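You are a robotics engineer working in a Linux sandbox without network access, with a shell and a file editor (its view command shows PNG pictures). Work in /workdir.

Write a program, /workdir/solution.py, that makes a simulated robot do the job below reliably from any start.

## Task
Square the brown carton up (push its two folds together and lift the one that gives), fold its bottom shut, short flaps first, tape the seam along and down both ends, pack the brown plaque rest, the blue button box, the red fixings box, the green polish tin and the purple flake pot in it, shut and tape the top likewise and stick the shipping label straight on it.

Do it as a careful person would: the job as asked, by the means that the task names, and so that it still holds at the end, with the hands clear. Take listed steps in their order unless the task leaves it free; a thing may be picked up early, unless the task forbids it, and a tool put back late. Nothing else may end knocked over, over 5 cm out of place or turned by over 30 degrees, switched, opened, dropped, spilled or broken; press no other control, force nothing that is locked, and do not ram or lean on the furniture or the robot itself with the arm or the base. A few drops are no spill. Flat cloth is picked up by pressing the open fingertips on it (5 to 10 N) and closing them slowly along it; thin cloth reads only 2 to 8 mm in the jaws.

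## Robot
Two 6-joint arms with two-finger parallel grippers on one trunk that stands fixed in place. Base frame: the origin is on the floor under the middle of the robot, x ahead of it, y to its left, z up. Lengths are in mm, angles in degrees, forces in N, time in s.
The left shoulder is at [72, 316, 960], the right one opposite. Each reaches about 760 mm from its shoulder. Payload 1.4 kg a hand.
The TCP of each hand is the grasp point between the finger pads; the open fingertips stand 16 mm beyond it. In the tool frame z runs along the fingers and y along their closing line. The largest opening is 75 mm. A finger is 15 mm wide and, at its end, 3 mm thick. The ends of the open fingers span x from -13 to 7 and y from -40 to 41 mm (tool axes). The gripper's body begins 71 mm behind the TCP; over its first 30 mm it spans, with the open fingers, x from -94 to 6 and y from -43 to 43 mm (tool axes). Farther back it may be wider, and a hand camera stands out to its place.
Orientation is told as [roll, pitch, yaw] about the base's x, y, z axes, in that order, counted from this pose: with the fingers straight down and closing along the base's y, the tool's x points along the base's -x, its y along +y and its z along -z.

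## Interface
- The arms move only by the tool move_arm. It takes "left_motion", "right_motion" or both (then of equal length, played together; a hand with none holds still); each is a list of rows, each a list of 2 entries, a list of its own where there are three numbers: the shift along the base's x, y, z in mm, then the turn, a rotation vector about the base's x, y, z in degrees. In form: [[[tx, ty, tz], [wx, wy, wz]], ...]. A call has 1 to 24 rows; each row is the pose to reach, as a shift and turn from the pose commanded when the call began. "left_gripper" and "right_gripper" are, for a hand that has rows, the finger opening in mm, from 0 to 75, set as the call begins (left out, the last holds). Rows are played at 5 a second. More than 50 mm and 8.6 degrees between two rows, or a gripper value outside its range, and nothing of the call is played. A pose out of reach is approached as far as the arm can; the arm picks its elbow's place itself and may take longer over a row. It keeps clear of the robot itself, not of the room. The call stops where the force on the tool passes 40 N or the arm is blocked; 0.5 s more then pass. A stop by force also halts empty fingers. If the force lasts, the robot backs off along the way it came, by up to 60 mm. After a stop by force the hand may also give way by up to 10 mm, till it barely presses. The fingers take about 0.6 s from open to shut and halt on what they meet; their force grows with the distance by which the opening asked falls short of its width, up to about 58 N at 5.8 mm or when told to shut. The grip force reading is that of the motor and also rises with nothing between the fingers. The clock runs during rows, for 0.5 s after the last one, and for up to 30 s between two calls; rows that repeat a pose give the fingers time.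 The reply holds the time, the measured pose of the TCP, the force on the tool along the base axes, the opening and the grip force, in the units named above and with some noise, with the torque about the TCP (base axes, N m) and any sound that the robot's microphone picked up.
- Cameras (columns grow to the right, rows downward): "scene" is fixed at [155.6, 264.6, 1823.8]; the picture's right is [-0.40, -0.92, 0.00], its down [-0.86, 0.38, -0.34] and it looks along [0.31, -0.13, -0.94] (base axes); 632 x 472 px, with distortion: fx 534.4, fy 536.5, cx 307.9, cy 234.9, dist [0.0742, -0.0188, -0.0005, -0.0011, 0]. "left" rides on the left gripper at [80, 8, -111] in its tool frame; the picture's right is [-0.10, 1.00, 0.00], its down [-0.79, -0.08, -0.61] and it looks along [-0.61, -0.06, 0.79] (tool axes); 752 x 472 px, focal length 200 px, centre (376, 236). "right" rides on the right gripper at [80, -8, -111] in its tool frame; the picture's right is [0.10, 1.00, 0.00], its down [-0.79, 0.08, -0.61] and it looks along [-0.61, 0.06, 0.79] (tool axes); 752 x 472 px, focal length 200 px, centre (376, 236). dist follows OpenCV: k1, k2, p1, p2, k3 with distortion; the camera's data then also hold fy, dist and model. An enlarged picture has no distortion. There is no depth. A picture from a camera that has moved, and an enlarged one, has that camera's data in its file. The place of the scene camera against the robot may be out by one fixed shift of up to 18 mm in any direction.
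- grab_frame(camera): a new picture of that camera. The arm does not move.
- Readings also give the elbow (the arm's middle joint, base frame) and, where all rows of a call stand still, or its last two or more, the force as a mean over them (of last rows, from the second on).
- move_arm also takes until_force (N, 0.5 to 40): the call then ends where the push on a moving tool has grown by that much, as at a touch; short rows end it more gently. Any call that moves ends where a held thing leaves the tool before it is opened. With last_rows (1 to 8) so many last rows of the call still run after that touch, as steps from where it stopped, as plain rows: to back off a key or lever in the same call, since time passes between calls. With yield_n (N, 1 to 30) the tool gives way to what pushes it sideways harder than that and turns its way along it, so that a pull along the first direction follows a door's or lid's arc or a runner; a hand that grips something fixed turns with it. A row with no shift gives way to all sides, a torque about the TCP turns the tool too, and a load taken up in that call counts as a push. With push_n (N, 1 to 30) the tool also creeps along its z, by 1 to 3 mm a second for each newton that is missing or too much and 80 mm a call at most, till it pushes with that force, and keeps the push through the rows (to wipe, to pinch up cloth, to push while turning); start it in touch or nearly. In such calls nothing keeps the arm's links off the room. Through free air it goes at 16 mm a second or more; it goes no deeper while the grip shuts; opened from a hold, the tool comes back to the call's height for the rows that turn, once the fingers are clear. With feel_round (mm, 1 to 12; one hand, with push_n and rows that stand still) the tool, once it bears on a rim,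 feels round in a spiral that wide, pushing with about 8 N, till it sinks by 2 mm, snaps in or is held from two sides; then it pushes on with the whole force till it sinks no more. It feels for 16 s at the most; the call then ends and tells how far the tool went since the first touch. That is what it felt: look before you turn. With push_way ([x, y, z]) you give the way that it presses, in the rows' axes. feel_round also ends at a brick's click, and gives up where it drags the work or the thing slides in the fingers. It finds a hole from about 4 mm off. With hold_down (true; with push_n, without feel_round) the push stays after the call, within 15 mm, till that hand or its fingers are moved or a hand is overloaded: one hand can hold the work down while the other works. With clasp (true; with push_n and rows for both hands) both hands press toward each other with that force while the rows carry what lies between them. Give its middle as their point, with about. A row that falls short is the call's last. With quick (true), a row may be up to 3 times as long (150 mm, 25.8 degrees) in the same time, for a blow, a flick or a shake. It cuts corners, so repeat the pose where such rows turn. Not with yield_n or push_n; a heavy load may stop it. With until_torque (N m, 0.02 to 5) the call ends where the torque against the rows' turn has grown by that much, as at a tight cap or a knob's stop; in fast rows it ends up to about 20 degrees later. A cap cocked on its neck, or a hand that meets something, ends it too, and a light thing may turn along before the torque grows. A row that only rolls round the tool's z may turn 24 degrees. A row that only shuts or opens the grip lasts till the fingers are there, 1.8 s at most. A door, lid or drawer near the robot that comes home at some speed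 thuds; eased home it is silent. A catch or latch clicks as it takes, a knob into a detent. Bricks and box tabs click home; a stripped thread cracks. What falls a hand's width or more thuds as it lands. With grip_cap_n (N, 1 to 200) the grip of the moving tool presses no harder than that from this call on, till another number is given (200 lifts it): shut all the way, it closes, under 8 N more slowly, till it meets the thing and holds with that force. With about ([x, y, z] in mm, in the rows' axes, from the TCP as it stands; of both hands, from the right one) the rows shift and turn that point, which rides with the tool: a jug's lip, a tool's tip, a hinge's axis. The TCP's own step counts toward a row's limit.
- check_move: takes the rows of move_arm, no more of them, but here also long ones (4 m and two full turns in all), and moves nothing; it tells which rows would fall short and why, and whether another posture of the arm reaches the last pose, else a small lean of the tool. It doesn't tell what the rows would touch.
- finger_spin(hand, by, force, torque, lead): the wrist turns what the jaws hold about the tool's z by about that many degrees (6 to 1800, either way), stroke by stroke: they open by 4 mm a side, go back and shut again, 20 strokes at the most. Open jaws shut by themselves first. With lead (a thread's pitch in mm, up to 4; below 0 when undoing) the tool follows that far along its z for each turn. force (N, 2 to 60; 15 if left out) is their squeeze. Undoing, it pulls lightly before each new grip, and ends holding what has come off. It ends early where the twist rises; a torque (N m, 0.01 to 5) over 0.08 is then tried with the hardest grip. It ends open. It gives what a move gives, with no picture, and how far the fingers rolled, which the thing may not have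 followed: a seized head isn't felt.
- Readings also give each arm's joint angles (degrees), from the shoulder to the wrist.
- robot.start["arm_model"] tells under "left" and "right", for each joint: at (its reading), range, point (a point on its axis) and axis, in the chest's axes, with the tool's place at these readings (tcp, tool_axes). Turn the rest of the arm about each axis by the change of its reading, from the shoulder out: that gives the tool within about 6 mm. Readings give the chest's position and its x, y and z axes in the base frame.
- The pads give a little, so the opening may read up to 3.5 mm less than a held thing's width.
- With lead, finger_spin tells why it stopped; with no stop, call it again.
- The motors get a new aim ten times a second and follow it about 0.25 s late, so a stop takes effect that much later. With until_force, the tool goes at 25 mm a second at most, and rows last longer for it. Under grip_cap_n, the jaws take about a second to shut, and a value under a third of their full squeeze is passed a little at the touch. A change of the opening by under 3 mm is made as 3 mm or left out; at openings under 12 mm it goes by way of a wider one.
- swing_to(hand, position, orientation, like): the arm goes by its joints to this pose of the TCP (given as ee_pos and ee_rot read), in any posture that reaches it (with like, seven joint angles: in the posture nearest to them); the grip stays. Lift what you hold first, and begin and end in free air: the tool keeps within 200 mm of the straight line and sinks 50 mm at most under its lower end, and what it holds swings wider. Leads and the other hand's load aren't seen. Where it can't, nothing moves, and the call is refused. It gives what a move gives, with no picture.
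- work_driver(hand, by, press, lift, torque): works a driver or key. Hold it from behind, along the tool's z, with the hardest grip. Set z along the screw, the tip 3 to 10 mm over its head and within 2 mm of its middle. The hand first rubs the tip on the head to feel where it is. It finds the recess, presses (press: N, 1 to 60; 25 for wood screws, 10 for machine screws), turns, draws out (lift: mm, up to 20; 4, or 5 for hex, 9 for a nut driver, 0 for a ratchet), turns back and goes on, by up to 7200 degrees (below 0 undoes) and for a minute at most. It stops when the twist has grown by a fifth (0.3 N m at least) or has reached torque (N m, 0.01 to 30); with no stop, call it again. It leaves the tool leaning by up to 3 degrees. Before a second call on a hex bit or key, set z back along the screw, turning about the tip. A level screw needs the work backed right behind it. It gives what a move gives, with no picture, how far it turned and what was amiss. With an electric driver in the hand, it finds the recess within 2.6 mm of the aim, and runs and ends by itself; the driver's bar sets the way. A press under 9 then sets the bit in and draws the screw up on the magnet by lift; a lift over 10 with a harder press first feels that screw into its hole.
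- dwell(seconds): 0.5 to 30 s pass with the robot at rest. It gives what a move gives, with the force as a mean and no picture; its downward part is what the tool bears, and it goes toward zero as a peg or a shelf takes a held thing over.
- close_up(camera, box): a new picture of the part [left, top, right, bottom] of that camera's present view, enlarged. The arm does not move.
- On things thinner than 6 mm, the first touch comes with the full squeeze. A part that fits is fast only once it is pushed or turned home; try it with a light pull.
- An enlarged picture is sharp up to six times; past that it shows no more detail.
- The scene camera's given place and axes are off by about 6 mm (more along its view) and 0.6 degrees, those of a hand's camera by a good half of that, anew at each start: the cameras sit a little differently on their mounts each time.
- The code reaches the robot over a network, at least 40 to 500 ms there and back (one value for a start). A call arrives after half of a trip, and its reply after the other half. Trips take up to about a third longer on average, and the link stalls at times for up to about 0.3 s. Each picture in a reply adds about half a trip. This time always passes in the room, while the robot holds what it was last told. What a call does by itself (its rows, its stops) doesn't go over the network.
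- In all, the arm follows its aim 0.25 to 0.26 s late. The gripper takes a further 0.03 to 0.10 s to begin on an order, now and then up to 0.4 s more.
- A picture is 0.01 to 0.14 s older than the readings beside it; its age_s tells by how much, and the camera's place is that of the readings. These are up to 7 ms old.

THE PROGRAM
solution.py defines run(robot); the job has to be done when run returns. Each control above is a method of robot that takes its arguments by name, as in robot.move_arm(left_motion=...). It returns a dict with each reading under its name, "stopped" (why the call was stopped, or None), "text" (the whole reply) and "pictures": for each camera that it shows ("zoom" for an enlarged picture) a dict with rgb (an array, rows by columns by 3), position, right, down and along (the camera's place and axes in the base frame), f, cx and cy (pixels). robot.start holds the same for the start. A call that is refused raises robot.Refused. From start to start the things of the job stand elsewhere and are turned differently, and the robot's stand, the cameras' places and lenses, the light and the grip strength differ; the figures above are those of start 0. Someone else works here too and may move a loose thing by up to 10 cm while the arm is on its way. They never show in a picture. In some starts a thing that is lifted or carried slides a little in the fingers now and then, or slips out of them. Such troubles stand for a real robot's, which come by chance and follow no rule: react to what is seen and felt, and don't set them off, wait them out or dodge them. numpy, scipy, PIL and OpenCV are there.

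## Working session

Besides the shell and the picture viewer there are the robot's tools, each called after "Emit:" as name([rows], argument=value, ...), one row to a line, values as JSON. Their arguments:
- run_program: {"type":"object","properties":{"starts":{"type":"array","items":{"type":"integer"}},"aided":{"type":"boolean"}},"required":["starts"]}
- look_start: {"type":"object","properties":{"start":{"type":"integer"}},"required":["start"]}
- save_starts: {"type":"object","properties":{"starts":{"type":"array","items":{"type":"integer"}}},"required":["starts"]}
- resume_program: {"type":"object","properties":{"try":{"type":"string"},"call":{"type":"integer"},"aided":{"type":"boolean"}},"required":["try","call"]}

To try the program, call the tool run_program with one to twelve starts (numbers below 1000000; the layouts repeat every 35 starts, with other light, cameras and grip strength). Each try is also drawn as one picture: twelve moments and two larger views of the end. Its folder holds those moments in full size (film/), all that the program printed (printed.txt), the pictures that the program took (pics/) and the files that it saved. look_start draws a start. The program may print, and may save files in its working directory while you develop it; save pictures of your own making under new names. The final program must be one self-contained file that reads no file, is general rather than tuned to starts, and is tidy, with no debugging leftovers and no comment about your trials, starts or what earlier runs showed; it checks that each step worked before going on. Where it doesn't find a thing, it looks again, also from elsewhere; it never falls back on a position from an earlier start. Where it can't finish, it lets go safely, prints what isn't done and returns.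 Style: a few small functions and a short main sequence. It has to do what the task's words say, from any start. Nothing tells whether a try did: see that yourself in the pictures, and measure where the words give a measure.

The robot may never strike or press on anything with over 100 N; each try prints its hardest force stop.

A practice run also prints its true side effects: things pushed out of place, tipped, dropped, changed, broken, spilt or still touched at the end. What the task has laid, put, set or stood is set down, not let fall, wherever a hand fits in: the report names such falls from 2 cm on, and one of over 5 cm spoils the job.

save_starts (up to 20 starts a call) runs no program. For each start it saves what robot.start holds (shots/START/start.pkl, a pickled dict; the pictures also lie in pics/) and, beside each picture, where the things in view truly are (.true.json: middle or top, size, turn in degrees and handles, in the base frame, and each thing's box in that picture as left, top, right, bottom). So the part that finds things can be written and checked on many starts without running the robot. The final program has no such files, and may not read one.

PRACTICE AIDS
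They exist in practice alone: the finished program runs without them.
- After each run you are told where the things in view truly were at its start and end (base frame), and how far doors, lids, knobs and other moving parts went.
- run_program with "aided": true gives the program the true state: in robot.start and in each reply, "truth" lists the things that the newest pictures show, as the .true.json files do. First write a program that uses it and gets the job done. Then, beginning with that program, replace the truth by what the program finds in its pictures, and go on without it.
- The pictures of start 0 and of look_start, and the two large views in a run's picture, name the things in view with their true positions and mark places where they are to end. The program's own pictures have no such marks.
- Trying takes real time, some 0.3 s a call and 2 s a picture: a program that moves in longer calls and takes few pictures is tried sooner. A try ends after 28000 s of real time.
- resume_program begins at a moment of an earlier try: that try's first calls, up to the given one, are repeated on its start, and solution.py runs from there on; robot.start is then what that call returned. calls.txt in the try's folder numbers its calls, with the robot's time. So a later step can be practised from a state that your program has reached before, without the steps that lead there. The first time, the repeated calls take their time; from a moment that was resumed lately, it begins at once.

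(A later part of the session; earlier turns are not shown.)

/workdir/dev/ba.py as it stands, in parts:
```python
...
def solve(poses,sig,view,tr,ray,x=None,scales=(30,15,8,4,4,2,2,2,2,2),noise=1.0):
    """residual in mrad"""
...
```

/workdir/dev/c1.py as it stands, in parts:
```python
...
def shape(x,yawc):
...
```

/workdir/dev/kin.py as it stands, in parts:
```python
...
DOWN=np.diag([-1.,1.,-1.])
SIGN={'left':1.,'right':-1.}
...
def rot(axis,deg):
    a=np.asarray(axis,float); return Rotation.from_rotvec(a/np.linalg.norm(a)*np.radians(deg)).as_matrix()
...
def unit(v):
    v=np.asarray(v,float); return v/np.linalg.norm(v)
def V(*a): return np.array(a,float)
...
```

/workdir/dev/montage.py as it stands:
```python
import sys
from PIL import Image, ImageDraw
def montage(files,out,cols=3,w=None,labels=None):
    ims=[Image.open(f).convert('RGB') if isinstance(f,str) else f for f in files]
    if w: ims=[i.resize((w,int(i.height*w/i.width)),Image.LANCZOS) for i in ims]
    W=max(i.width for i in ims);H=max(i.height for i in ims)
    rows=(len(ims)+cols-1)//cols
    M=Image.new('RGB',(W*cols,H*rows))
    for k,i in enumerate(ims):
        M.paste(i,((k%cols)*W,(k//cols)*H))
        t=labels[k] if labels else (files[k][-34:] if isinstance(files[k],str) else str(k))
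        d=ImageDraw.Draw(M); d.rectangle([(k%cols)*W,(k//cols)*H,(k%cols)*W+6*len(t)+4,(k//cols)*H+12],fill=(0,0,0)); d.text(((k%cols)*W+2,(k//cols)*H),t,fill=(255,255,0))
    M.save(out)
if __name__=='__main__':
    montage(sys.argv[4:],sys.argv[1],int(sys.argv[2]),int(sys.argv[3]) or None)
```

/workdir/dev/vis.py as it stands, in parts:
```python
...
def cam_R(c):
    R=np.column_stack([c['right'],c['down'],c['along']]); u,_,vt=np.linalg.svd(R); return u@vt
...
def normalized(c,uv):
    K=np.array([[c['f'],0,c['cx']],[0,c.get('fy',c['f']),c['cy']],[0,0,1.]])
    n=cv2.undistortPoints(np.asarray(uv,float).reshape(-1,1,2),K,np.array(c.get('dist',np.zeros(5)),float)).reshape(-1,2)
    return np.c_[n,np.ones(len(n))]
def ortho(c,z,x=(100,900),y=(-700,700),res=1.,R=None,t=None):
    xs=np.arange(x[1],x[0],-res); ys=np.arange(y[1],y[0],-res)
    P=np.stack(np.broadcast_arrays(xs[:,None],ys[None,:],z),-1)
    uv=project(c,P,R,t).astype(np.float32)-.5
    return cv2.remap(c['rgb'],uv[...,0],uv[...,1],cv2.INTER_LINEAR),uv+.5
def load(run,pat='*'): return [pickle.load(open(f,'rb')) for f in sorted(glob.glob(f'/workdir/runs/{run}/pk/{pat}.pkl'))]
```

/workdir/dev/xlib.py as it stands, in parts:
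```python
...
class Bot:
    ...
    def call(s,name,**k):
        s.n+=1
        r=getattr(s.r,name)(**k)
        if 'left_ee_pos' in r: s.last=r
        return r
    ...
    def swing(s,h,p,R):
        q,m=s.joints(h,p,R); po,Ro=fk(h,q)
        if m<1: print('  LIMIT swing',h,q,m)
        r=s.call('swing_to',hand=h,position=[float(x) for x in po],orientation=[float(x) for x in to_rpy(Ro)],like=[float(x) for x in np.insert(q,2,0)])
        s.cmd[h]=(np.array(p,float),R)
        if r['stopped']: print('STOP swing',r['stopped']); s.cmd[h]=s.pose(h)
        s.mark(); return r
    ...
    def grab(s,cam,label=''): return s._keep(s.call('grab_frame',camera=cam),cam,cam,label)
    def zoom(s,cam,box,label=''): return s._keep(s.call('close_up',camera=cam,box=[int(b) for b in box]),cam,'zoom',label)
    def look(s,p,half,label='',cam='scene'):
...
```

View /workdir/view/m1.png

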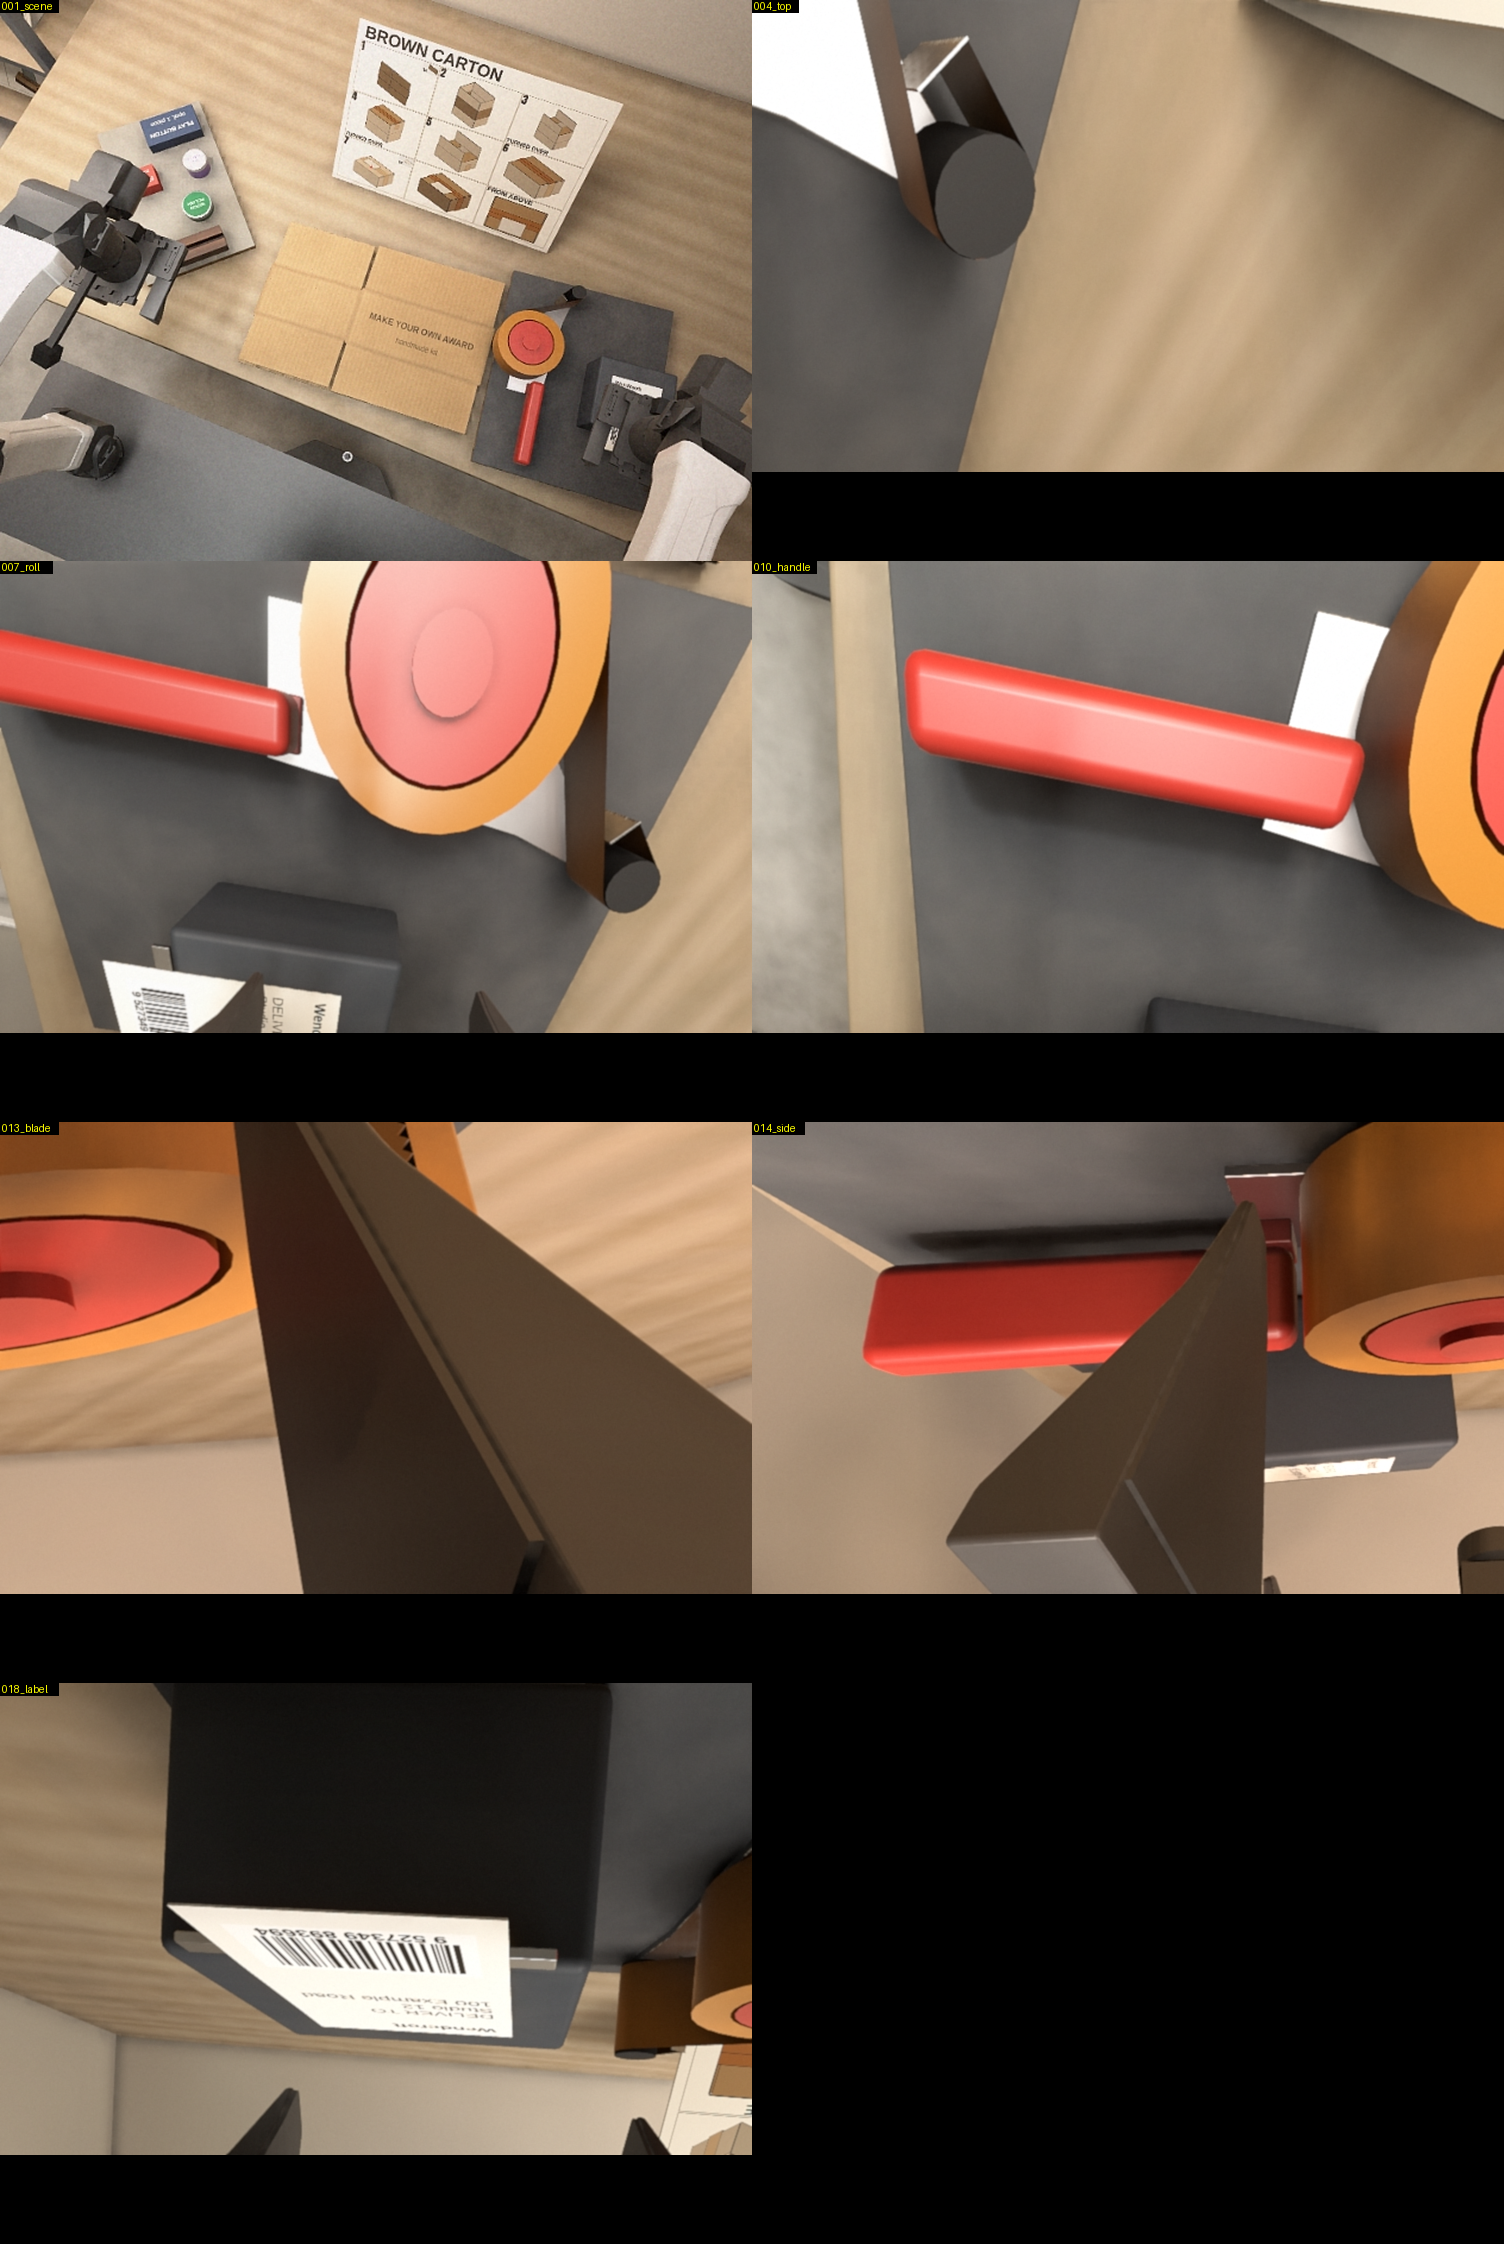

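```bash
cd /workdir && cat > dev/t1.py <<'E'
from vis import *
P={p['label'] or 'scene':p for p in load('011_start7')}
for k,p in P.items(): print(k,p['rgb'].shape,p['f'],p['cx'],p['cy'],p['position'],p['along']*100,[x for x in p if x not in('rgb',)])
g=V(440,-259,784); Rg=rot(Z,6)
print([t for t in P['scene']['truth'] if 'gun' in t['name']])
def tri(*obs):
    M=np.zeros((3,3));b=np.zeros(3);L=[]
    for k,uv in obs:
        c=P[k]; s=c['rgb'].shape[1]/752; d=unit(cam_R(c)@normalized(c,np.array(uv)*s)[0]); Q=np.eye(3)-np.outer(d,d); M+=Q;b+=Q@c['position'];L.append((Q,c['position']))
    p=np.linalg.solve(M,b); return Rg.T@(p-g),[round(np.linalg.norm(Q@(p-t)),1) for Q,t in L]
print('plate corner',tri(('roll',(268,597-561)),('handle',(1318-752,612-561)),('side',(1226-752,1176-1122))))
print('plate corner2',tri(('roll',(268,756-561)),('handle',(1263-752,829-561))))
print('roller',tri(('roll',(632,883-561)),('top',(985-752,196)),('scene',(580,293))))
print('hub',tri(('roll',(453,662-561)),('scene',(532,342))))
print('blade',tri(('roll',(640,822-561)),('top',(967-752,37))))
print('blade root',tri(('roll',(610,842-561)),('top',(916-752,91))))
E
python3 dev/t1.py
```

```text
scene (472, 632, 3) 551.2 307.9 234.9 [ 184.6  -77.1 1871.2] [ 26.   11.  -95.9] ['position', 'right', 'down', 'along', 'f', 'cx', 'cy', 'fy', 'dist', 'model', 'age_s', 'true', 'cam', 'n', 'label', 'truth', 'read', 'cmd']
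top (472, 752, 3) 682.6 126.5 690.6 [ 521.3 -282.3  971. ] [ 16.5 -59.6 -78.6] ['position', 'right', 'down', 'along', 'f', 'cx', 'cy', 'age_s', 'true', 'cam', 'n', 'label', 'truth', 'read', 'cmd']
roll (472, 752, 3) 410.3 373.9 484.9 [ 461.2 -267.2 1013.4] [ 17.  -59.6 -78.5] ['position', 'right', 'down', 'along', 'f', 'cx', 'cy', 'age_s', 'true', 'cam', 'n', 'label', 'truth', 'read', 'cmd']
handle (472, 752, 3) 544.1 373.3 643.0 [ 355.  -292.5 1003.4] [ 15.  -59.8 -78.7] ['position', 'right', 'down', 'along', 'f', 'cx', 'cy', 'age_s', 'true', 'cam', 'n', 'label', 'truth', 'read', 'cmd']
blade (472, 752, 3) 1365.1 -143.6 65.1 [409.8 -45.2 850.2] [ 18.8 -90.  -39.3] ['position', 'right', 'down', 'along', 'f', 'cx', 'cy', 'age_s', 'true', 'cam', 'n', 'label', 'truth', 'read', 'cmd']
side (472, 752, 3) 692.0 665.4 142.4 [409.8 -45.2 850.2] [ 18.8 -90.  -39.2] ['position', 'right', 'down', 'along', 'f', 'cx', 'cy', 'age_s', 'true', 'cam', 'n', 'label', 'truth', 'read', 'cmd']
label (472, 752, 3) 641.2 472.3 520.2 [ 213.5 -397.7  888.4] [99.8  4.6  3.6] ['position', 'right', 'down', 'along', 'f', 'cx', 'cy', 'age_s', 'true', 'cam', 'n', 'label', 'truth', 'read', 'cmd']
[{'name': 'red tape gun', 'centre': [440.0, -259.0, 784.0], 'size': [307.0, 125.0, 58.0], 'yaw': 6.0, 'tilt': 0, 'foot_top_z': [755.0, 813.0], 'handles': [[349.0, -286.0, 784.0]]}]
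plate corner (array([-38.6,  27.2, -44.1]), [np.float64(4.1), np.float64(3.9), np.float64(7.5)])
plate corner2 (array([-34.2, -33.5, -43.7]), [np.float64(1.2), np.float64(1.2)])
roller (array([ 93.7, -29.7, 123. ]), [np.float64(3.6), np.float64(7.8), np.float64(11.2)])
hub (array([42.1, 10. , 20.4]), [np.float64(4.7), np.float64(4.7)])
blade (array([ 84.2, -21. , 120.4]), [np.float64(3.4), np.float64(3.4)])
blade root (array([ 80.9, -25.4, 118.8]), [np.float64(2.3), np.float64(2.3)])
```

```bash
cd /workdir && cat runs/011_start7/pics/004_zoom.json; echo; cat runs/011_start7/pics/008_zoom.json; echo; cat runs/011_start7/pics/000_right.json; echo; cat > dev/t1.py <<'E'
from vis import *
P={p['label'] or 'scene':p for p in load('011_start7')}
for k in ('top','roll','handle'):
    p=P[k]; print(k,{a:b for a,b in p['read'].items() if a.startswith('right')},p['true']['right'][0],p['cmd']['right'][0])
print(pickle.load(open('dev/cal_7.pkl','rb')))
E
python3 dev/t1.py
```

```text
{"position": [521.2, -280.3, 974.4], "right": [0.9529, 0.2989, -0.052], "down": [0.2726, -0.7681, 0.5795], "along": [0.1333, -0.5663, -0.8134], "f": 682.6, "cx": 126.5, "cy": 690.6, "age_s": 0.052}
{"position": [460.7, -265.1, 1015.7], "right": [0.9538, 0.2967, -0.0471], "down": [0.2677, -0.7678, 0.5821], "along": [0.1366, -0.5679, -0.8117], "f": 410.3, "cx": 373.9, "cy": 484.9, "age_s": 0.054}
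{"position": [225.9, -379.1, 1082.7], "right": [-0.0889, 0.996, -0.0056], "down": [0.7944, 0.0743, 0.6029], "along": [0.6009, 0.0491, -0.7978], "f": 199.7, "cx": 376.0, "cy": 236.0, "age_s": 0.029}
top {'right_ee_pos': [538.7, -353.5, 860.5], 'right_ee_rot': [-3.4, 2.1, -78.3], 'right_wrist_force': [3.7, -1.3, 0.4], 'right_mean force': [4.54, -1.39, -0.04], 'right_moment': [-0.01, 0.08, 0.02], 'right_width': 75.0, 'right_grip_force': 0.0, 'right_joint angles': [-11.4, 67.8, 0.0, 27.1, 89.1, 89.4, 66.8], 'right_elbow': [318.8, -352.0, 1059.8]} [ 540.9 -355.4  859.4] [ 590.3 -363.1  873. ]
roll {'right_ee_pos': [479.3, -338.7, 902.0], 'right_ee_rot': [-2.9, 1.8, -78.4], 'right_wrist_force': [-4.3, 0.3, -0.4], 'right_mean force': [-4.09, 0.47, -0.71], 'right_moment': [0.03, -0.03, 0.01], 'right_width': 75.0, 'right_grip_force': 0.2, 'right_joint angles': [-11.0, 42.5, 0.0, 64.5, 76.4, 89.4, 67.3], 'right_elbow': [255.0, -338.0, 1155.1]} [ 482.  -340.5  902. ] [ 482.2 -339.3  903. ]
handle {'right_ee_pos': [371.4, -361.6, 891.0], 'right_ee_rot': [-3.4, 2.5, -79.2], 'right_wrist_force': [2.1, -1.3, -0.5], 'right_mean force': [3.1, -0.73, -0.2], 'right_moment': [-0.01, 0.03, -0.02], 'right_width': 75.0, 'right_grip_force': 0.1, 'right_joint angles': [-18.4, 20.9, 0.0, 100.9, 62.4, 89.5, 60.8], 'right_elbow': [168.0, -335.8, 1207.1]} [ 373.4 -366.2  891.8] [ 374.4 -365.7  893. ]
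{'x': array([-0.9,  0.2,  0.2, -2.5, -0.3,  2.5,  0. ,  0.1, -0. ,  0.5, -2.6,  1.7,  1.2,  0.1,  0. , -4.1,  0.9,  1.7, -0. , -0.2,  0. , -4.6,  1.7, -1.3, 35.2,  8.2,  4.6,
        0. ,  0.6,  1. ]), 'yaw': np.float64(-0.872085850274118), 't': array([-9.7,  2. ,  6.5])}
```

View /workdir/runs/011_start7/pics/004_zoom.png

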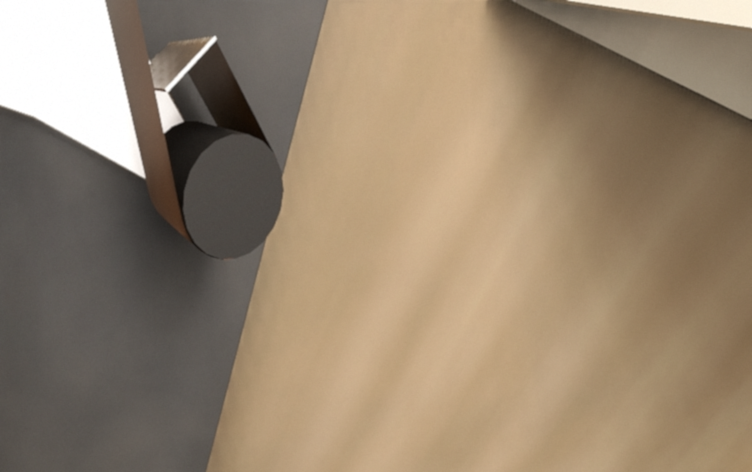

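```bash
cd /workdir && ls runs/010_start29 runs/009_start29; cat runs/007_start29/log.txt | cut -c1-200; cat runs/009_start29/log.txt | cut -c1-200; cat runs/010_start29/log.txt | cut -c1-200
cat > solution.py <<'E'
import sys; sys.path.insert(0,'/workdir/dev')
from xlib import *
def run(robot):
    b=Bot(robot,7); b.grab('scene')
    g=V(440,-259,784); Rg=rot(Z,6); G=lambda *p: g+Rg@V(*p)
    def cam_at(h,c,R): b.swing(h,c-R@V(80,8*SIGN[h],-111),R); b.call('dwell',seconds=.5)
    cam_at('right',G(60,-40,185),rot(Z,-80)@DOWN); b.grab('right','a'); b.zoom('right',[339,33,559,172],'az1'); b.zoom('right',[276,173,476,299],'az2'); b.zoom('right',[400,50,520,125],'az3')
    cam_at('right',G(90,-30,130),rot(Y,-30)@DOWN); b.grab('right','b'); b.look(G(130,-35,29),40,'bz','right')
    cam_at('right',G(-60,-20,170),DOWN); b.grab('right','c'); b.look(G(-60,-20,14),60,'cz','right')
E
```

```text
runs/009_start29:
calls.txt
film
film.png
log.txt
pics
pk
printed.txt
solution.py
state.pkl

runs/010_start29:
calls.txt
film
film.png
log.txt
pics
pk
printed.txt
solution.py
state.pkl
   3 l p [412.1 226.4 756.8] e [-3.3  2.8  0.7] er [ 0.7  0.5 -0. ] F [-0.3 -0.2  0.9] w 0.0
   3 r p [ 453.4 -229.7  761.5] e [-1.7 -0.4  3.5] er [-0.   0.6  0.6] F [-1.4  1.9  2.8] w 0.0
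   4 l p [415.1 207.9 755.2] e [-2.   3.2 -0.9] er [ 0.7  0.1 -0.5] F [-0.5  4.3  1.7] w 0.0
   4 r p [ 452.8 -212.1  756.9] e [-0.3 -5.8 -1.2] er [-0.9  0.2  0.7] F [-1.5 -2.3  1.4] w 0.0
 carton [428.0, 81.0, 742.0] yaw -85.0 tilt 0 |bbf=0 bw=178 lbf=0 ltf=0 lw=2 rbf=0 rw=2
   6 l p [415.1 208.1 755.1] e [-2.   3.4 -1. ] er [ 0.8  0.1 -0.4] F [-0.1  5.2  3.3] w 0.0
   6 r p [ 453.5 -209.5  783.8] e [  1.3 -12.1  -6.7] er [-3.2 -0.6  1.3] F [ 4.2 -5.4 -1.5] w 0.0
 carton [428.0, 81.0, 749.0] yaw -85.0 tilt 4 |bbf=0 bw=178 lbf=0 ltf=0 lw=2 rbf=0 rw=2
   8 l p [414.8 208.7 755.3] e [-2.3  4.  -0.8] er [ 1.1  0.3 -0.3] F [-0.4  7.2  5.4] w 0.0
   8 r p [ 453.5 -195.4  844.9] e [  4.5 -35.2 -10.2] er [-8.7 -1.7  2.2] F [  1.6 -14.4   1.1] w 0.0
 carton [428.0, 85.0, 767.0] yaw -84.0 tilt 12 |bbf=0 bw=178 ftf=0 lbf=0 ltf=0 lw=2 rbf=0 rw=2
   10 l p [414.  212.9 754. ] e [-3.1  8.2 -2.1] er [ 2.4  0.7 -0. ] F [-0.9  8.   5.2] w 0.0
   10 r p [ 446.6 -107.7  898.7] e [  3.2 -11.3  -1.2] er [-2.5 -0.8  0.8] F [-4.3 -3.7  0.6] w 0.0
 carton [428.0, 86.0, 742.0] yaw -84.0 tilt 0 |bbf=0 bw=112 lbf=0 ltf=0 lw=67 rbf=0 rtf=0 rw=67
   12 l p [414.  212.9 754. ] e [-3.1  8.2 -2.1] er [ 2.4  0.7 -0. ] F [0.4 6.9 5.5] w 0.0
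   12 r p [440.2 -57.4 908.5] e [ 0.8 -7.2 -0.4] er [-1.2 -0.6  0.6] F [-4.2 -3.7 -0.5] w 0.0
 carton [427.0, 85.0, 744.0] yaw -85.0 tilt 0 |bbf=0 bw=95 lbf=0 ltf=0 lw=84 rbf=0 rtf=0 rw=84
== call 15 t 15.5 square
   16 l p [417.  209.2 754.4] e [-0.1  4.5 -1.7] er [ 1.8 -0.3 -0.4] F [-0.6  1.9  1.1] w 0.0
   16 r p [ 443.7 -123.8  886.3] e [-1.8 -3.6 -2.5] er [-1.5  0.9 -0.6] F [ 5.8  0.6 -0.2] w 0.0
 carton [429.0, 81.0, 743.0] yaw -86.0 tilt 0 |bbf=0 bw=117 lbf=0 ltf=0 lw=62 rbf=0 rtf=0 rw=62
   18 l p [417.4 208.4 754.8] e [ 0.3  3.7 -1.3] er [ 1.5 -0.4 -0.4] F [-0.9  1.5  1.2] w 0.0
   18 r p [ 445.  -178.3  836.4] e [-5.3 -3.   2.8] er [-1.2  0.8 -0.5] F [-0.6 -2.5  2.7] w 0.0
 carton [428.0, 81.0, 742.0] yaw -86.0 tilt 0 |bbf=0 bw=142 lbf=0 ltf=0 lw=37 rbf=0 rtf=0 rw=37
 carton [428.0, 81.0, 742.0] yaw -86.0 tilt 0 |bbf=0 bw=143 lbf=0 ltf=0 lw=36 rbf=0 rtf=0 rw=36
   16 l p [416.6 217.  758.3] e [ 0.2  4.3 -5.8] er [2.2 0.1 0.3] F [-0.1  0.8 -3.6] w 0.0
   16 r p [439.7 -56.6 908.3] e [ 0.3 -6.4 -0.7] er [-1.2 -0.5  0.5] F [-5.3 -3.8 -0.7] w 0.0
 carton [429.0, 87.0, 745.0] yaw -85.0 tilt 1 |bbf=0 btf=0 bw=95 fbf=0 lbf=0 ltf=0 lw=84 rbf=0 rtf=0 rw=84
   19 l p [423.4 129.1 752.5] e [-0.8  6.4 -7.5] er [3.6 0.9 1.1] F [ 0.5  1.4 -0.1] w 0.0
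   19 r p [ 449.7 -145.2  905.7] e [ 2.5 -5.3 -3.2] er [-1.5  0.1 -0.4] F [ 5.6 -0.5  0.6] w 0.0
 carton [437.0, -4.0, 746.0] yaw -85.0 tilt 1 |bbf=0 btf=0 bw=93 lbf=0 ltf=0 lw=86 rbf=0 rtf=0 rw=86
== call 20 t 21.8 shifted
   21 l p [424.4 127.5 754.6] e [ 0.2  4.8 -5.4] er [2.4 0.1 0.6] F [-0.8  1.3  0.4] w 0.0
   21 r p [ 442.2 -101.3  904.3] e [-1.1 -5.6  0.4] er [-1.2  0.2  0.7] F [-4.2 -4.  -0.8] w 0.0
 carton [436.0, -5.0, 747.0] yaw -86.0 tilt 1 |bw=76 fbf=0 ftf=0 lbf=0 ltf=0 lw=103 rbf=0 rtf=0 rw=103
   23 l p [424.3 127.3 754.9] e [ 0.1  4.6 -5.1] er [2.3 0.1 0.6] F [ 0.7  0.7 -0.1] w 0.0
   23 r p [438.4 -64.2 889.7] e [-1.8 -4.8  0.9] er [-0.8  0.3  0.6] F [-3.3 -2.3  0.5] w 0.0
 carton [437.0, -5.0, 746.0] yaw -85.0 tilt 2 |bw=60 fbf=0 ftf=0 lbf=0 ltf=0 lw=119 rbf=0 rtf=0 rw=119
   25 l p [424.5 127.1 756.4] e [ 0.2  4.4 -3.6] er [1.8 0.  0.6] F [0.6 2.4 0.5] w 0.0
   25 r p [433.3 -44.3 874.7] e [-5.  -6.4  1. ] er [-1.3  1.1  0.7] F [-5.7 -4.   1.3] w 0.0
 carton [435.0, -10.0, 750.0] yaw -86.0 tilt 4 |btf=0 bw=47 fbf=0 lbf=0 ltf=2 lw=132 rbf=0 rtf=0 rw=132
   27 l p [424.1 125.9 758.7] e [-0.2  3.2 -1.3] er [0.9 0.1 0.4] F [-0.3  0.3  1.8] w 0.0
   27 r p [ 446.  -109.3  902.7] e [ 1.5 -0.7 -4. ] er [-0.8  0.1 -0.8] F [3.1 0.9 0.5] w 0.0
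 carton [437.0, -13.0, 742.0] yaw -85.0 tilt 0 |bbf=0 btf=0 bw=77 fbf=0 lbf=0 ltf=1 lw=102 rbf=0 rtf=0 rw=102
   29 l p [423.7 125.1 758.9] e [-0.6  2.4 -1.1] er [0.8 0.1 0.3] F [-0.3  0.3  1.7] w 0.0
   29 r p [ 450.7 -162.7  904.4] e [ 1.6 -1.9 -2.3] er [-0.7  0.2 -0.6] F [4.2 0.3 0.1] w 0.0
 carton [437.0, -13.0, 742.0] yaw -85.0 tilt 0 |bbf=0 btf=0 bw=97 fbf=0 lbf=0 ltf=1 lw=82 rbf=0 rtf=0 rw=82
   31 l p [423.7 125.1 758.9] e [-0.6  2.4 -1.1] er [0.8 0.1 0.3] F [-0.7  1.   1.6] w 0.0
   31 r p [ 452.7 -211.3  890.3] e [-0.7 -1.4  1.5] er [-0.7  0.2 -0.7] F [-0.3 -0.1  1.3] w 0.0
 carton [437.0, -13.0, 742.0] yaw -85.0 tilt 0 |bbf=0 bw=108 fbf=0 ftf=0 lbf=0 ltf=1 lw=71 rbf=0 rtf=0 rw=71
   33 l p [423.7 125.1 758.9] e [-0.6  2.4 -1.1] er [0.8 0.1 0.3] F [-0.8 -0.5  1.3] w 0.0
   33 r p [ 455.7 -250.7  858.4] e [-1.2 -0.8  3.3] er [-0.7  0.1 -0.6] F [0.  0.6 0.5] w 0.0
 carton [437.0, -13.0, 742.0] yaw -85.0 tilt 0 |bw=108 fbf=0 ftf=0 lbf=0 ltf=1 lw=71 rbf=0 rtf=0 rw=71
 carton [437.0, -13.0, 742.0] yaw -85.0 tilt 0 |bw=108 fbf=0 ftf=0 lbf=0 ltf=1 lw=71 rbf=0 rtf=0 rw=71
 carton [430.0, 83.0, 742.0] yaw -85.0 tilt 0 |bbf=0 btf=0 bw=96 lbf=0 ltf=0 lw=83 rbf=0 rtf=0 rw=83
   26 r p [433.3 -22.3 856.8] e [-3.4 -2.9  1.7] er [-0.2  0.6  0.6] F [-5.3 -2.8  0.1] w 0.0
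 carton [424.0, 127.0, 742.0] yaw -85.0 tilt 0 |bbf=0 btf=0 bw=97 lbf=0 ltf=0 lw=82 rbf=0 rtf=0 rw=82
   28 r p [432.5  -5.2 842. ] e [-2.7 -3.4 13.1] er [0.6 1.  0.4] F [-2.8 -6.2 15.4] w 0.0
 carton [424.0, 127.0, 742.0] yaw -85.0 tilt 0 |bbf=0 btf=0 bw=91 lbf=0 ltf=0 lw=88 rbf=0 rtf=0 rw=88
   30 r p [ 447.6 -108.1  902.7] e [ 3.1  0.4 -4.1] er [-0.5 -0.1 -0.9] F [ 4.4  1.3 -0.2] w 0.0
 carton [424.0, 127.0, 742.0] yaw -85.0 tilt 0 |bbf=0 btf=0 bw=128 ltf=0 lw=51 rbf=0 rtf=0 rw=51
   32 r p [ 451.7 -187.3  898.7] e [ 0.4 -1.2 -1.2] er [-0.8  0.2 -0.7] F [4.4 0.3 0.2] w 0.0
 carton [424.0, 127.0, 742.0] yaw -85.0 tilt 0 |bw=129 lbf=0 ltf=0 lw=50 rbf=0 rtf=0 rw=50
== call 33 t 39.7 oversq
```

Emit:
run_program(starts=[7], aided=true)

```text
start 7: the program ran to its end; ended at 8 s after 15 calls; force stops 0; side effects: none; picture: runs/012_start7/film.png
truly, at the start (base frame, mm): brown plaque rest middle [417.0, 362.0, 767.0], turned 134.0 degrees; brown carton inside top [372.0, 93.0, 828.0], turned -86.0 degrees; blue button box middle [620.0, 497.0, 769.0], turned 134.0 degrees; red fixings box middle [500.0, 499.0, 770.0], turned 134.0 degrees; green polish tin middle [498.0, 385.0, 766.0], turned 134.0 degrees; purple flake pot middle [571.0, 421.0, 774.0], turned 134.0 degrees; shipping label middle [414.0, -420.0, 830.0], turned -84.0 degrees; label feeder middle [440.0, -417.0, 792.0], turned -84.0 degrees; packing board middle [451.0, -343.0, 747.0], turned -84.0 degrees; red tape gun middle [440.0, -259.0, 784.0], turned 6.0 degrees; brown carton left bottom flap middle [324.0, 125.0, 749.0], turned to 0.0 degrees (shut 90.0, open 0.0); brown carton right bottom flap middle [343.0, -114.0, 745.0], turned to -0.0 degrees (shut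 90.0, open 0.0); brown carton front bottom flap middle [323.0, 90.0, 742.0], turned to 0.0 degrees (shut 90.0, open 0.0); brown carton left wall middle [414.0, 132.0, 749.0], turned to 2.0 degrees (shut 90.0, open 0.0); brown carton back bottom flap middle [336.0, -80.0, 752.0], turned to 0.0 degrees (shut 90.0, open 0.0); brown carton right wall middle [432.0, -108.0, 745.0], turned to 2.0 degrees (shut 90.0, open 0.0)
truly, at the end (base frame, mm): brown plaque rest middle [417.0, 362.0, 767.0], turned 134.0 degrees; brown carton inside top [372.0, 93.0, 828.0], turned -86.0 degrees; blue button box middle [620.0, 497.0, 769.0], turned 134.0 degrees; red fixings box middle [500.0, 499.0, 770.0], turned 134.0 degrees; green polish tin middle [498.0, 385.0, 766.0], turned 134.0 degrees; purple flake pot middle [571.0, 421.0, 774.0], turned 134.0 degrees; shipping label middle [414.0, -420.0, 830.0], turned -84.0 degrees; red tape gun middle [440.0, -259.0, 784.0], turned 6.0 degrees; packing board middle [451.0, -343.0, 747.0], turned -84.0 degrees; label feeder middle [440.0, -417.0, 792.0], turned -84.0 degrees; brown carton right wall middle [432.0, -108.0, 745.0], turned to 2.0 degrees (shut 90.0, open 0.0); brown carton right bottom flap middle [343.0, -114.0, 745.0], turned to -0.0 degrees (shut 90.0, open 0.0); brown carton back wall middle [430.0, -72.0, 752.0], turned to 178.0 degrees (shut 90.0, open 0.0); brown carton back bottom flap middle [336.0, -80.0, 752.0], turned to 0.0 degrees (shut 90.0, open 0.0); brown carton back top flap middle [523.0, -65.0, 752.0], turned to 0.0 degrees (shut 90.0, open 0.0); brown carton left bottom flap middle [324.0, 125.0, 749.0], turned to 0.0 degrees (shut 90.0, open 0.0)
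truly, parts that move: brown carton left bottom flap turns from 90 (shut) to 0 (open) degrees: 0 at the start, 0 to 0 on the way, 0 at the end; brown carton right bottom flap turns from 90 (shut) to 0 (open) degrees: -0 at the start, -0 to -0 on the way, -0 at the end; brown carton front bottom flap turns from 90 (shut) to 0 (open) degrees: 0 at the start, 0 to 0 on the way, 0 at the end; brown carton left wall turns from 90 (shut) to 0 (open) degrees: 2 at the start, 2 to 2 on the way, 2 at the end; brown carton back bottom flap turns from 90 (shut) to 0 (open) degrees: 0 at the start, 0 to 0 on the way, 0 at the end; brown carton right wall turns from 90 (shut) to 0 (open) degrees: 2 at the start, 2 to 2 on the way, 2 at the end; brown carton back top flap turns from 90 (shut) to 0 (open) degrees: 0 at the start, 0 to 0 on the way, 0 at the end; brown carton back wall turns from 90 (shut) to 0 (open) degrees: 178 at the start, 178 to 178 on the way, 178 at the end
```

```bash
cd /workdir && cat runs/010_start29/solution.py runs/009_start29/solution.py runs/007_start29/solution.py; cat > dev/t1.py <<'E'
from vis import *
from montage import *
P={p['label'] or 'scene':p for p in load('012_start7')}
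out=[]
for z,a in (('az1','a'),('az2','a'),('az3','a'),('bz','b'),('cz','c')):
    z=P[z];a=P[a]; s=z['f']/a['f']; M=np.array([[s,0,z['cx']-s*a['cx']+.5*s-.5],[0,s,z['cy']-s*a['cy']+.5*s-.5]])
    w=cv2.warpAffine(a['rgb'],M,(752,472),flags=cv2.INTER_CUBIC); out+=[Image.fromarray(z['rgb']),Image.fromarray(w)]; print(z['f'],z['cx'],z['cy'])
montage(out,'view/m1.png',4,376)
E
python3 dev/t1.py
```

```text
import sys; sys.path.insert(0,'/workdir/dev')
from xlib import *
def run(robot):
    b=Bot(robot,29); b.resume('009_start29',23)
    c=V(428,80,740); Rc=rot(Z,5); ex,ey=Rc[:,0],Rc[:,1]; c=c-90*ey
    see=lambda l='': carton(b.look(c+ey*30+Z*70,180,l))
    A=c+120*ey; D=c-120*ey+3*Z; C=D-170*ey
    RL=Rc@rot(X,-40)@DOWN; RR=Rc@rot(X,20)@DOWN
    arc=lambda a,r: tip(D+r*(-ey*np.cos(np.radians(a))+Z*np.sin(np.radians(a))),RR)
    b.move(left=[b.rel('left',60*ey+15*Z),b.rel('left',150*ey+60*Z,RL),b.rel('left',230*ey+150*Z,RL)],step=20); see()
    for a0,a1 in ((120,140),(140,152),(152,100),(100,70)):
        b.move(right=[arc(a,151) for a in np.linspace(a0,a1,7)[1:]]); b.show('right'); T=see()
    b.mark('oversq')
    # fold the back bottom flap down with the right hand
    h=np.array(T['back bottom flap']['pivot']); print(T['back bottom flap'])
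    R=Rc@DOWN
    b.move(right=[b.rel('right',80*Z),tip(h-60*ex+30*Z,R)])
    for a in (30,60):
        b.move(right=[tip(h-50*ex*np.cos(np.radians(t))-50*Z*np.sin(np.radians(t))+3*Z-ex*t*.15,rot(ey,-t*.8)@R) for t in np.linspace(0,a,6)]); b.show('right'); see()
        b.move(right=tip(h-60*ex+30*Z,R),step=15); see()
import sys; sys.path.insert(0,'/workdir/dev')
from xlib import *
def run(robot):
    b=Bot(robot,29); b.resume('007_start29',15)
    c=V(428,80,740); Rc=rot(Z,5); ex,ey=Rc[:,0],Rc[:,1]
    see=lambda l='': carton(b.look(c+ey*30+Z*70,180,l))
    b.move(left=b.rel('left',8*ey+8*Z),step=4); b.show(); see()
    b.move(left=b.rel('left',-98*ey),right=b.rel('right',-90*ey),step=15); c=c-90*ey
    A=c+120*ey; D=c-120*ey+3*Z; C=D-170*ey
    RL=Rc@rot(X,-60)@DOWN; RR=Rc@rot(X,20)@DOWN
    b.move(left=tip(A-1*ey+Z*12,RL)); b.show(); see(); b.mark('shifted')
    arc=lambda a,r: tip(D+r*(-ey*np.cos(np.radians(a))+Z*np.sin(np.radians(a))),RR)
    for a0,a1 in ((88,105),(105,120),(120,130),(130,100),(100,80),(80,60),(60,40)):
        b.move(right=[arc(a,151) for a in np.linspace(a0,a1,7)[1:]]); b.show(); see()
    b.call('dwell',seconds=5); see()
import sys; sys.path.insert(0,'/workdir/dev')
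from xlib import *
def run(robot):
    b=Bot(robot,29); b.grab('scene')
    c=V(428,80,740); Rc=rot(Z,5); ex,ey=Rc[:,0],Rc[:,1]
    see=lambda l='': carton(b.look(c-ey*30+Z*70,180,l))
    A=c+120*ey; D=c-120*ey+3*Z; C=D-170*ey
    RL=Rc@rot(X,-35)@DOWN; RR=Rc@rot(X,20)@DOWN
    b.move(left=tip(A+15*ey+Z*80,RL),right=tip(C-15*ey+Z*100,RR),lg=0,rg=0)
    b.move(left=tip(A+15*ey+Z*3,RL),right=tip(C-15*ey+Z*0,RR),step=20); b.show()
    b.move(left=tip(A-4*ey+Z*3,RL),right=tip(C+8*ey+Z*0,RR),step=5); b.show(); see()
    arc=lambda a,r: tip(D+r*(-ey*np.cos(np.radians(a))+Z*np.sin(np.radians(a))),RR)
    for a0,a1 in ((0,12),(12,40),(40,70),(70,88)):
        b.move(right=[arc(a,160-min(a,30)*.3) for a in np.linspace(a0,a1,7)[1:]]); b.show(); see()
    b.grab('left'); b.grab('right')
    b.mark('square')
    b.move(right=[arc(a,151) for a in np.linspace(88,60,7)[1:]]); b.show(); see()
    b.move(right=[arc(a,151) for a in np.linspace(60,30,7)[1:]]); b.show(); see()
    b.call('dwell',seconds=5); see()
678.1 128.1 689.3
748.0 376.0 236.0
1251.4 -150.4 1166.6
503.9 391.1 595.5
469.3 371.3 554.6
```

View /workdir/view/m1.png

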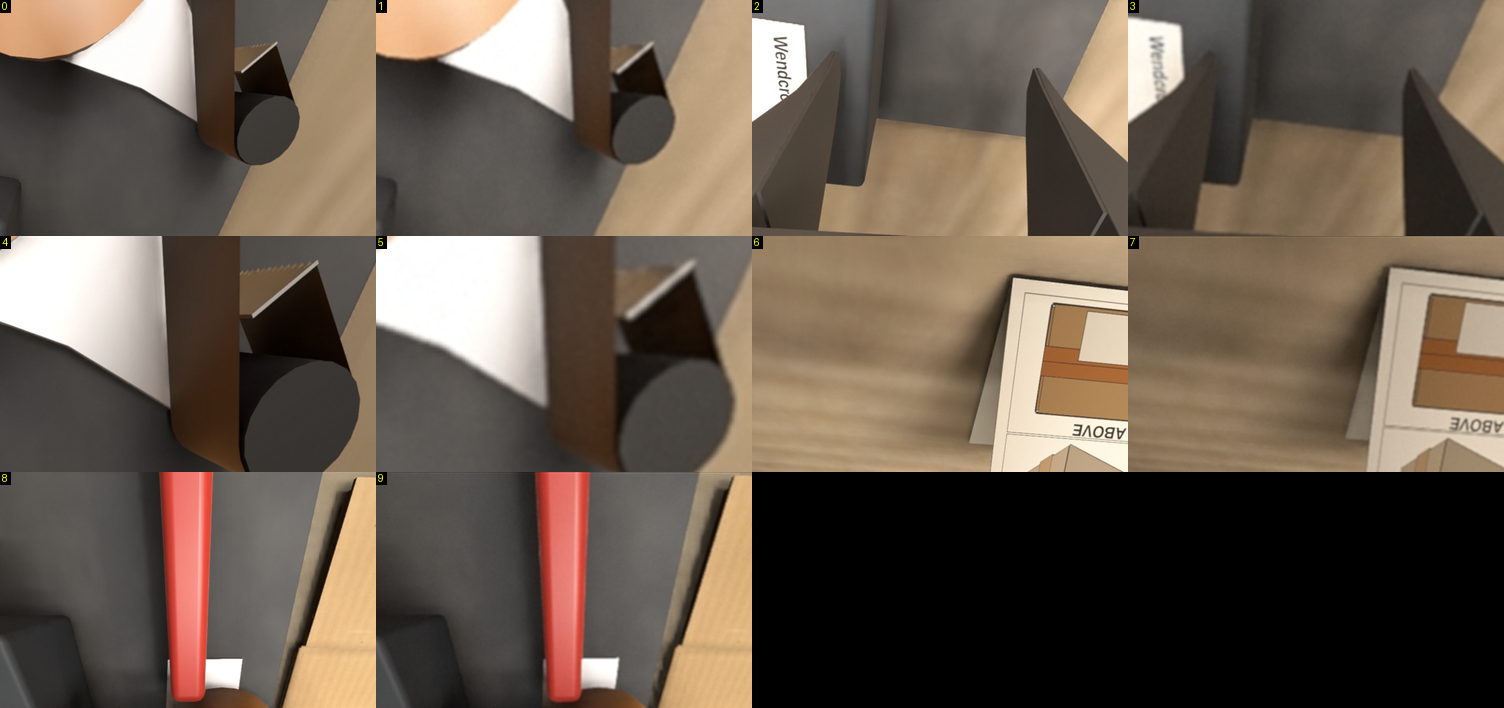

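```bash
cd /workdir && cat runs/012_start7/log.txt; cat > dev/t1.py <<'E'
from vis import *
from montage import *
P={p['label'] or 'scene':p for r in ('011_start7','012_start7') for p in load(r)}
out=[];L=['scene','a','az1','c','top','roll','handle','b']
for k in L:
    o=ortho(P[k],811,(260,640),(-380,-170),.6)[0].copy(); print(k,P[k]['position'],P[k]['read']['right_joint angles'])
    for x in range(300,640,50): cv2.line(o,(0,int((640-x)/.6)),(10,int((640-x)/.6)),(0,255,0))
    n=P[k]['position']; cv2.circle(o,(int((-170-n[1])/.6),int((640-n[0])/.6)),4,(0,255,255),-1)
    out.append(Image.fromarray(o))
montage(out,'view/m1.png',4,None,L)
E
python3 dev/t1.py
```

```text
  LIMIT swing right [ 2.5 76.  13.6 63.6 90.5  0.7] -1.4429001833834505
scene [ 184.6  -77.1 1871.2] [-13.6, 6.3, 0.0, 100.1, 74.1, 90.5, -13.1]
a [ 503.5 -297.9  971.6] [-13.5, 59.3, 0.0, 43.4, 80.7, 89.6, 64.5]
az1 [ 503.5 -297.9  971.6] [-13.5, 59.3, 0.0, 43.4, 80.7, 89.6, 64.5]
c [ 386.7 -284.5  955.4] [2.4, 46.8, 0.0, 69.9, 65.3, 89.5, 1.2]
top [ 521.3 -282.3  971. ] [-11.4, 67.8, 0.0, 27.1, 89.1, 89.4, 66.8]
roll [ 461.2 -267.2 1013.4] [-11.0, 42.5, 0.0, 64.5, 76.4, 89.4, 67.3]
handle [ 355.  -292.5 1003.4] [-18.4, 20.9, 0.0, 100.9, 62.4, 89.5, 60.8]
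b [ 524.  -277.3  914.3] [2.6, 74.5, 0.0, 16.8, 62.6, 90.3, 1.1]
```

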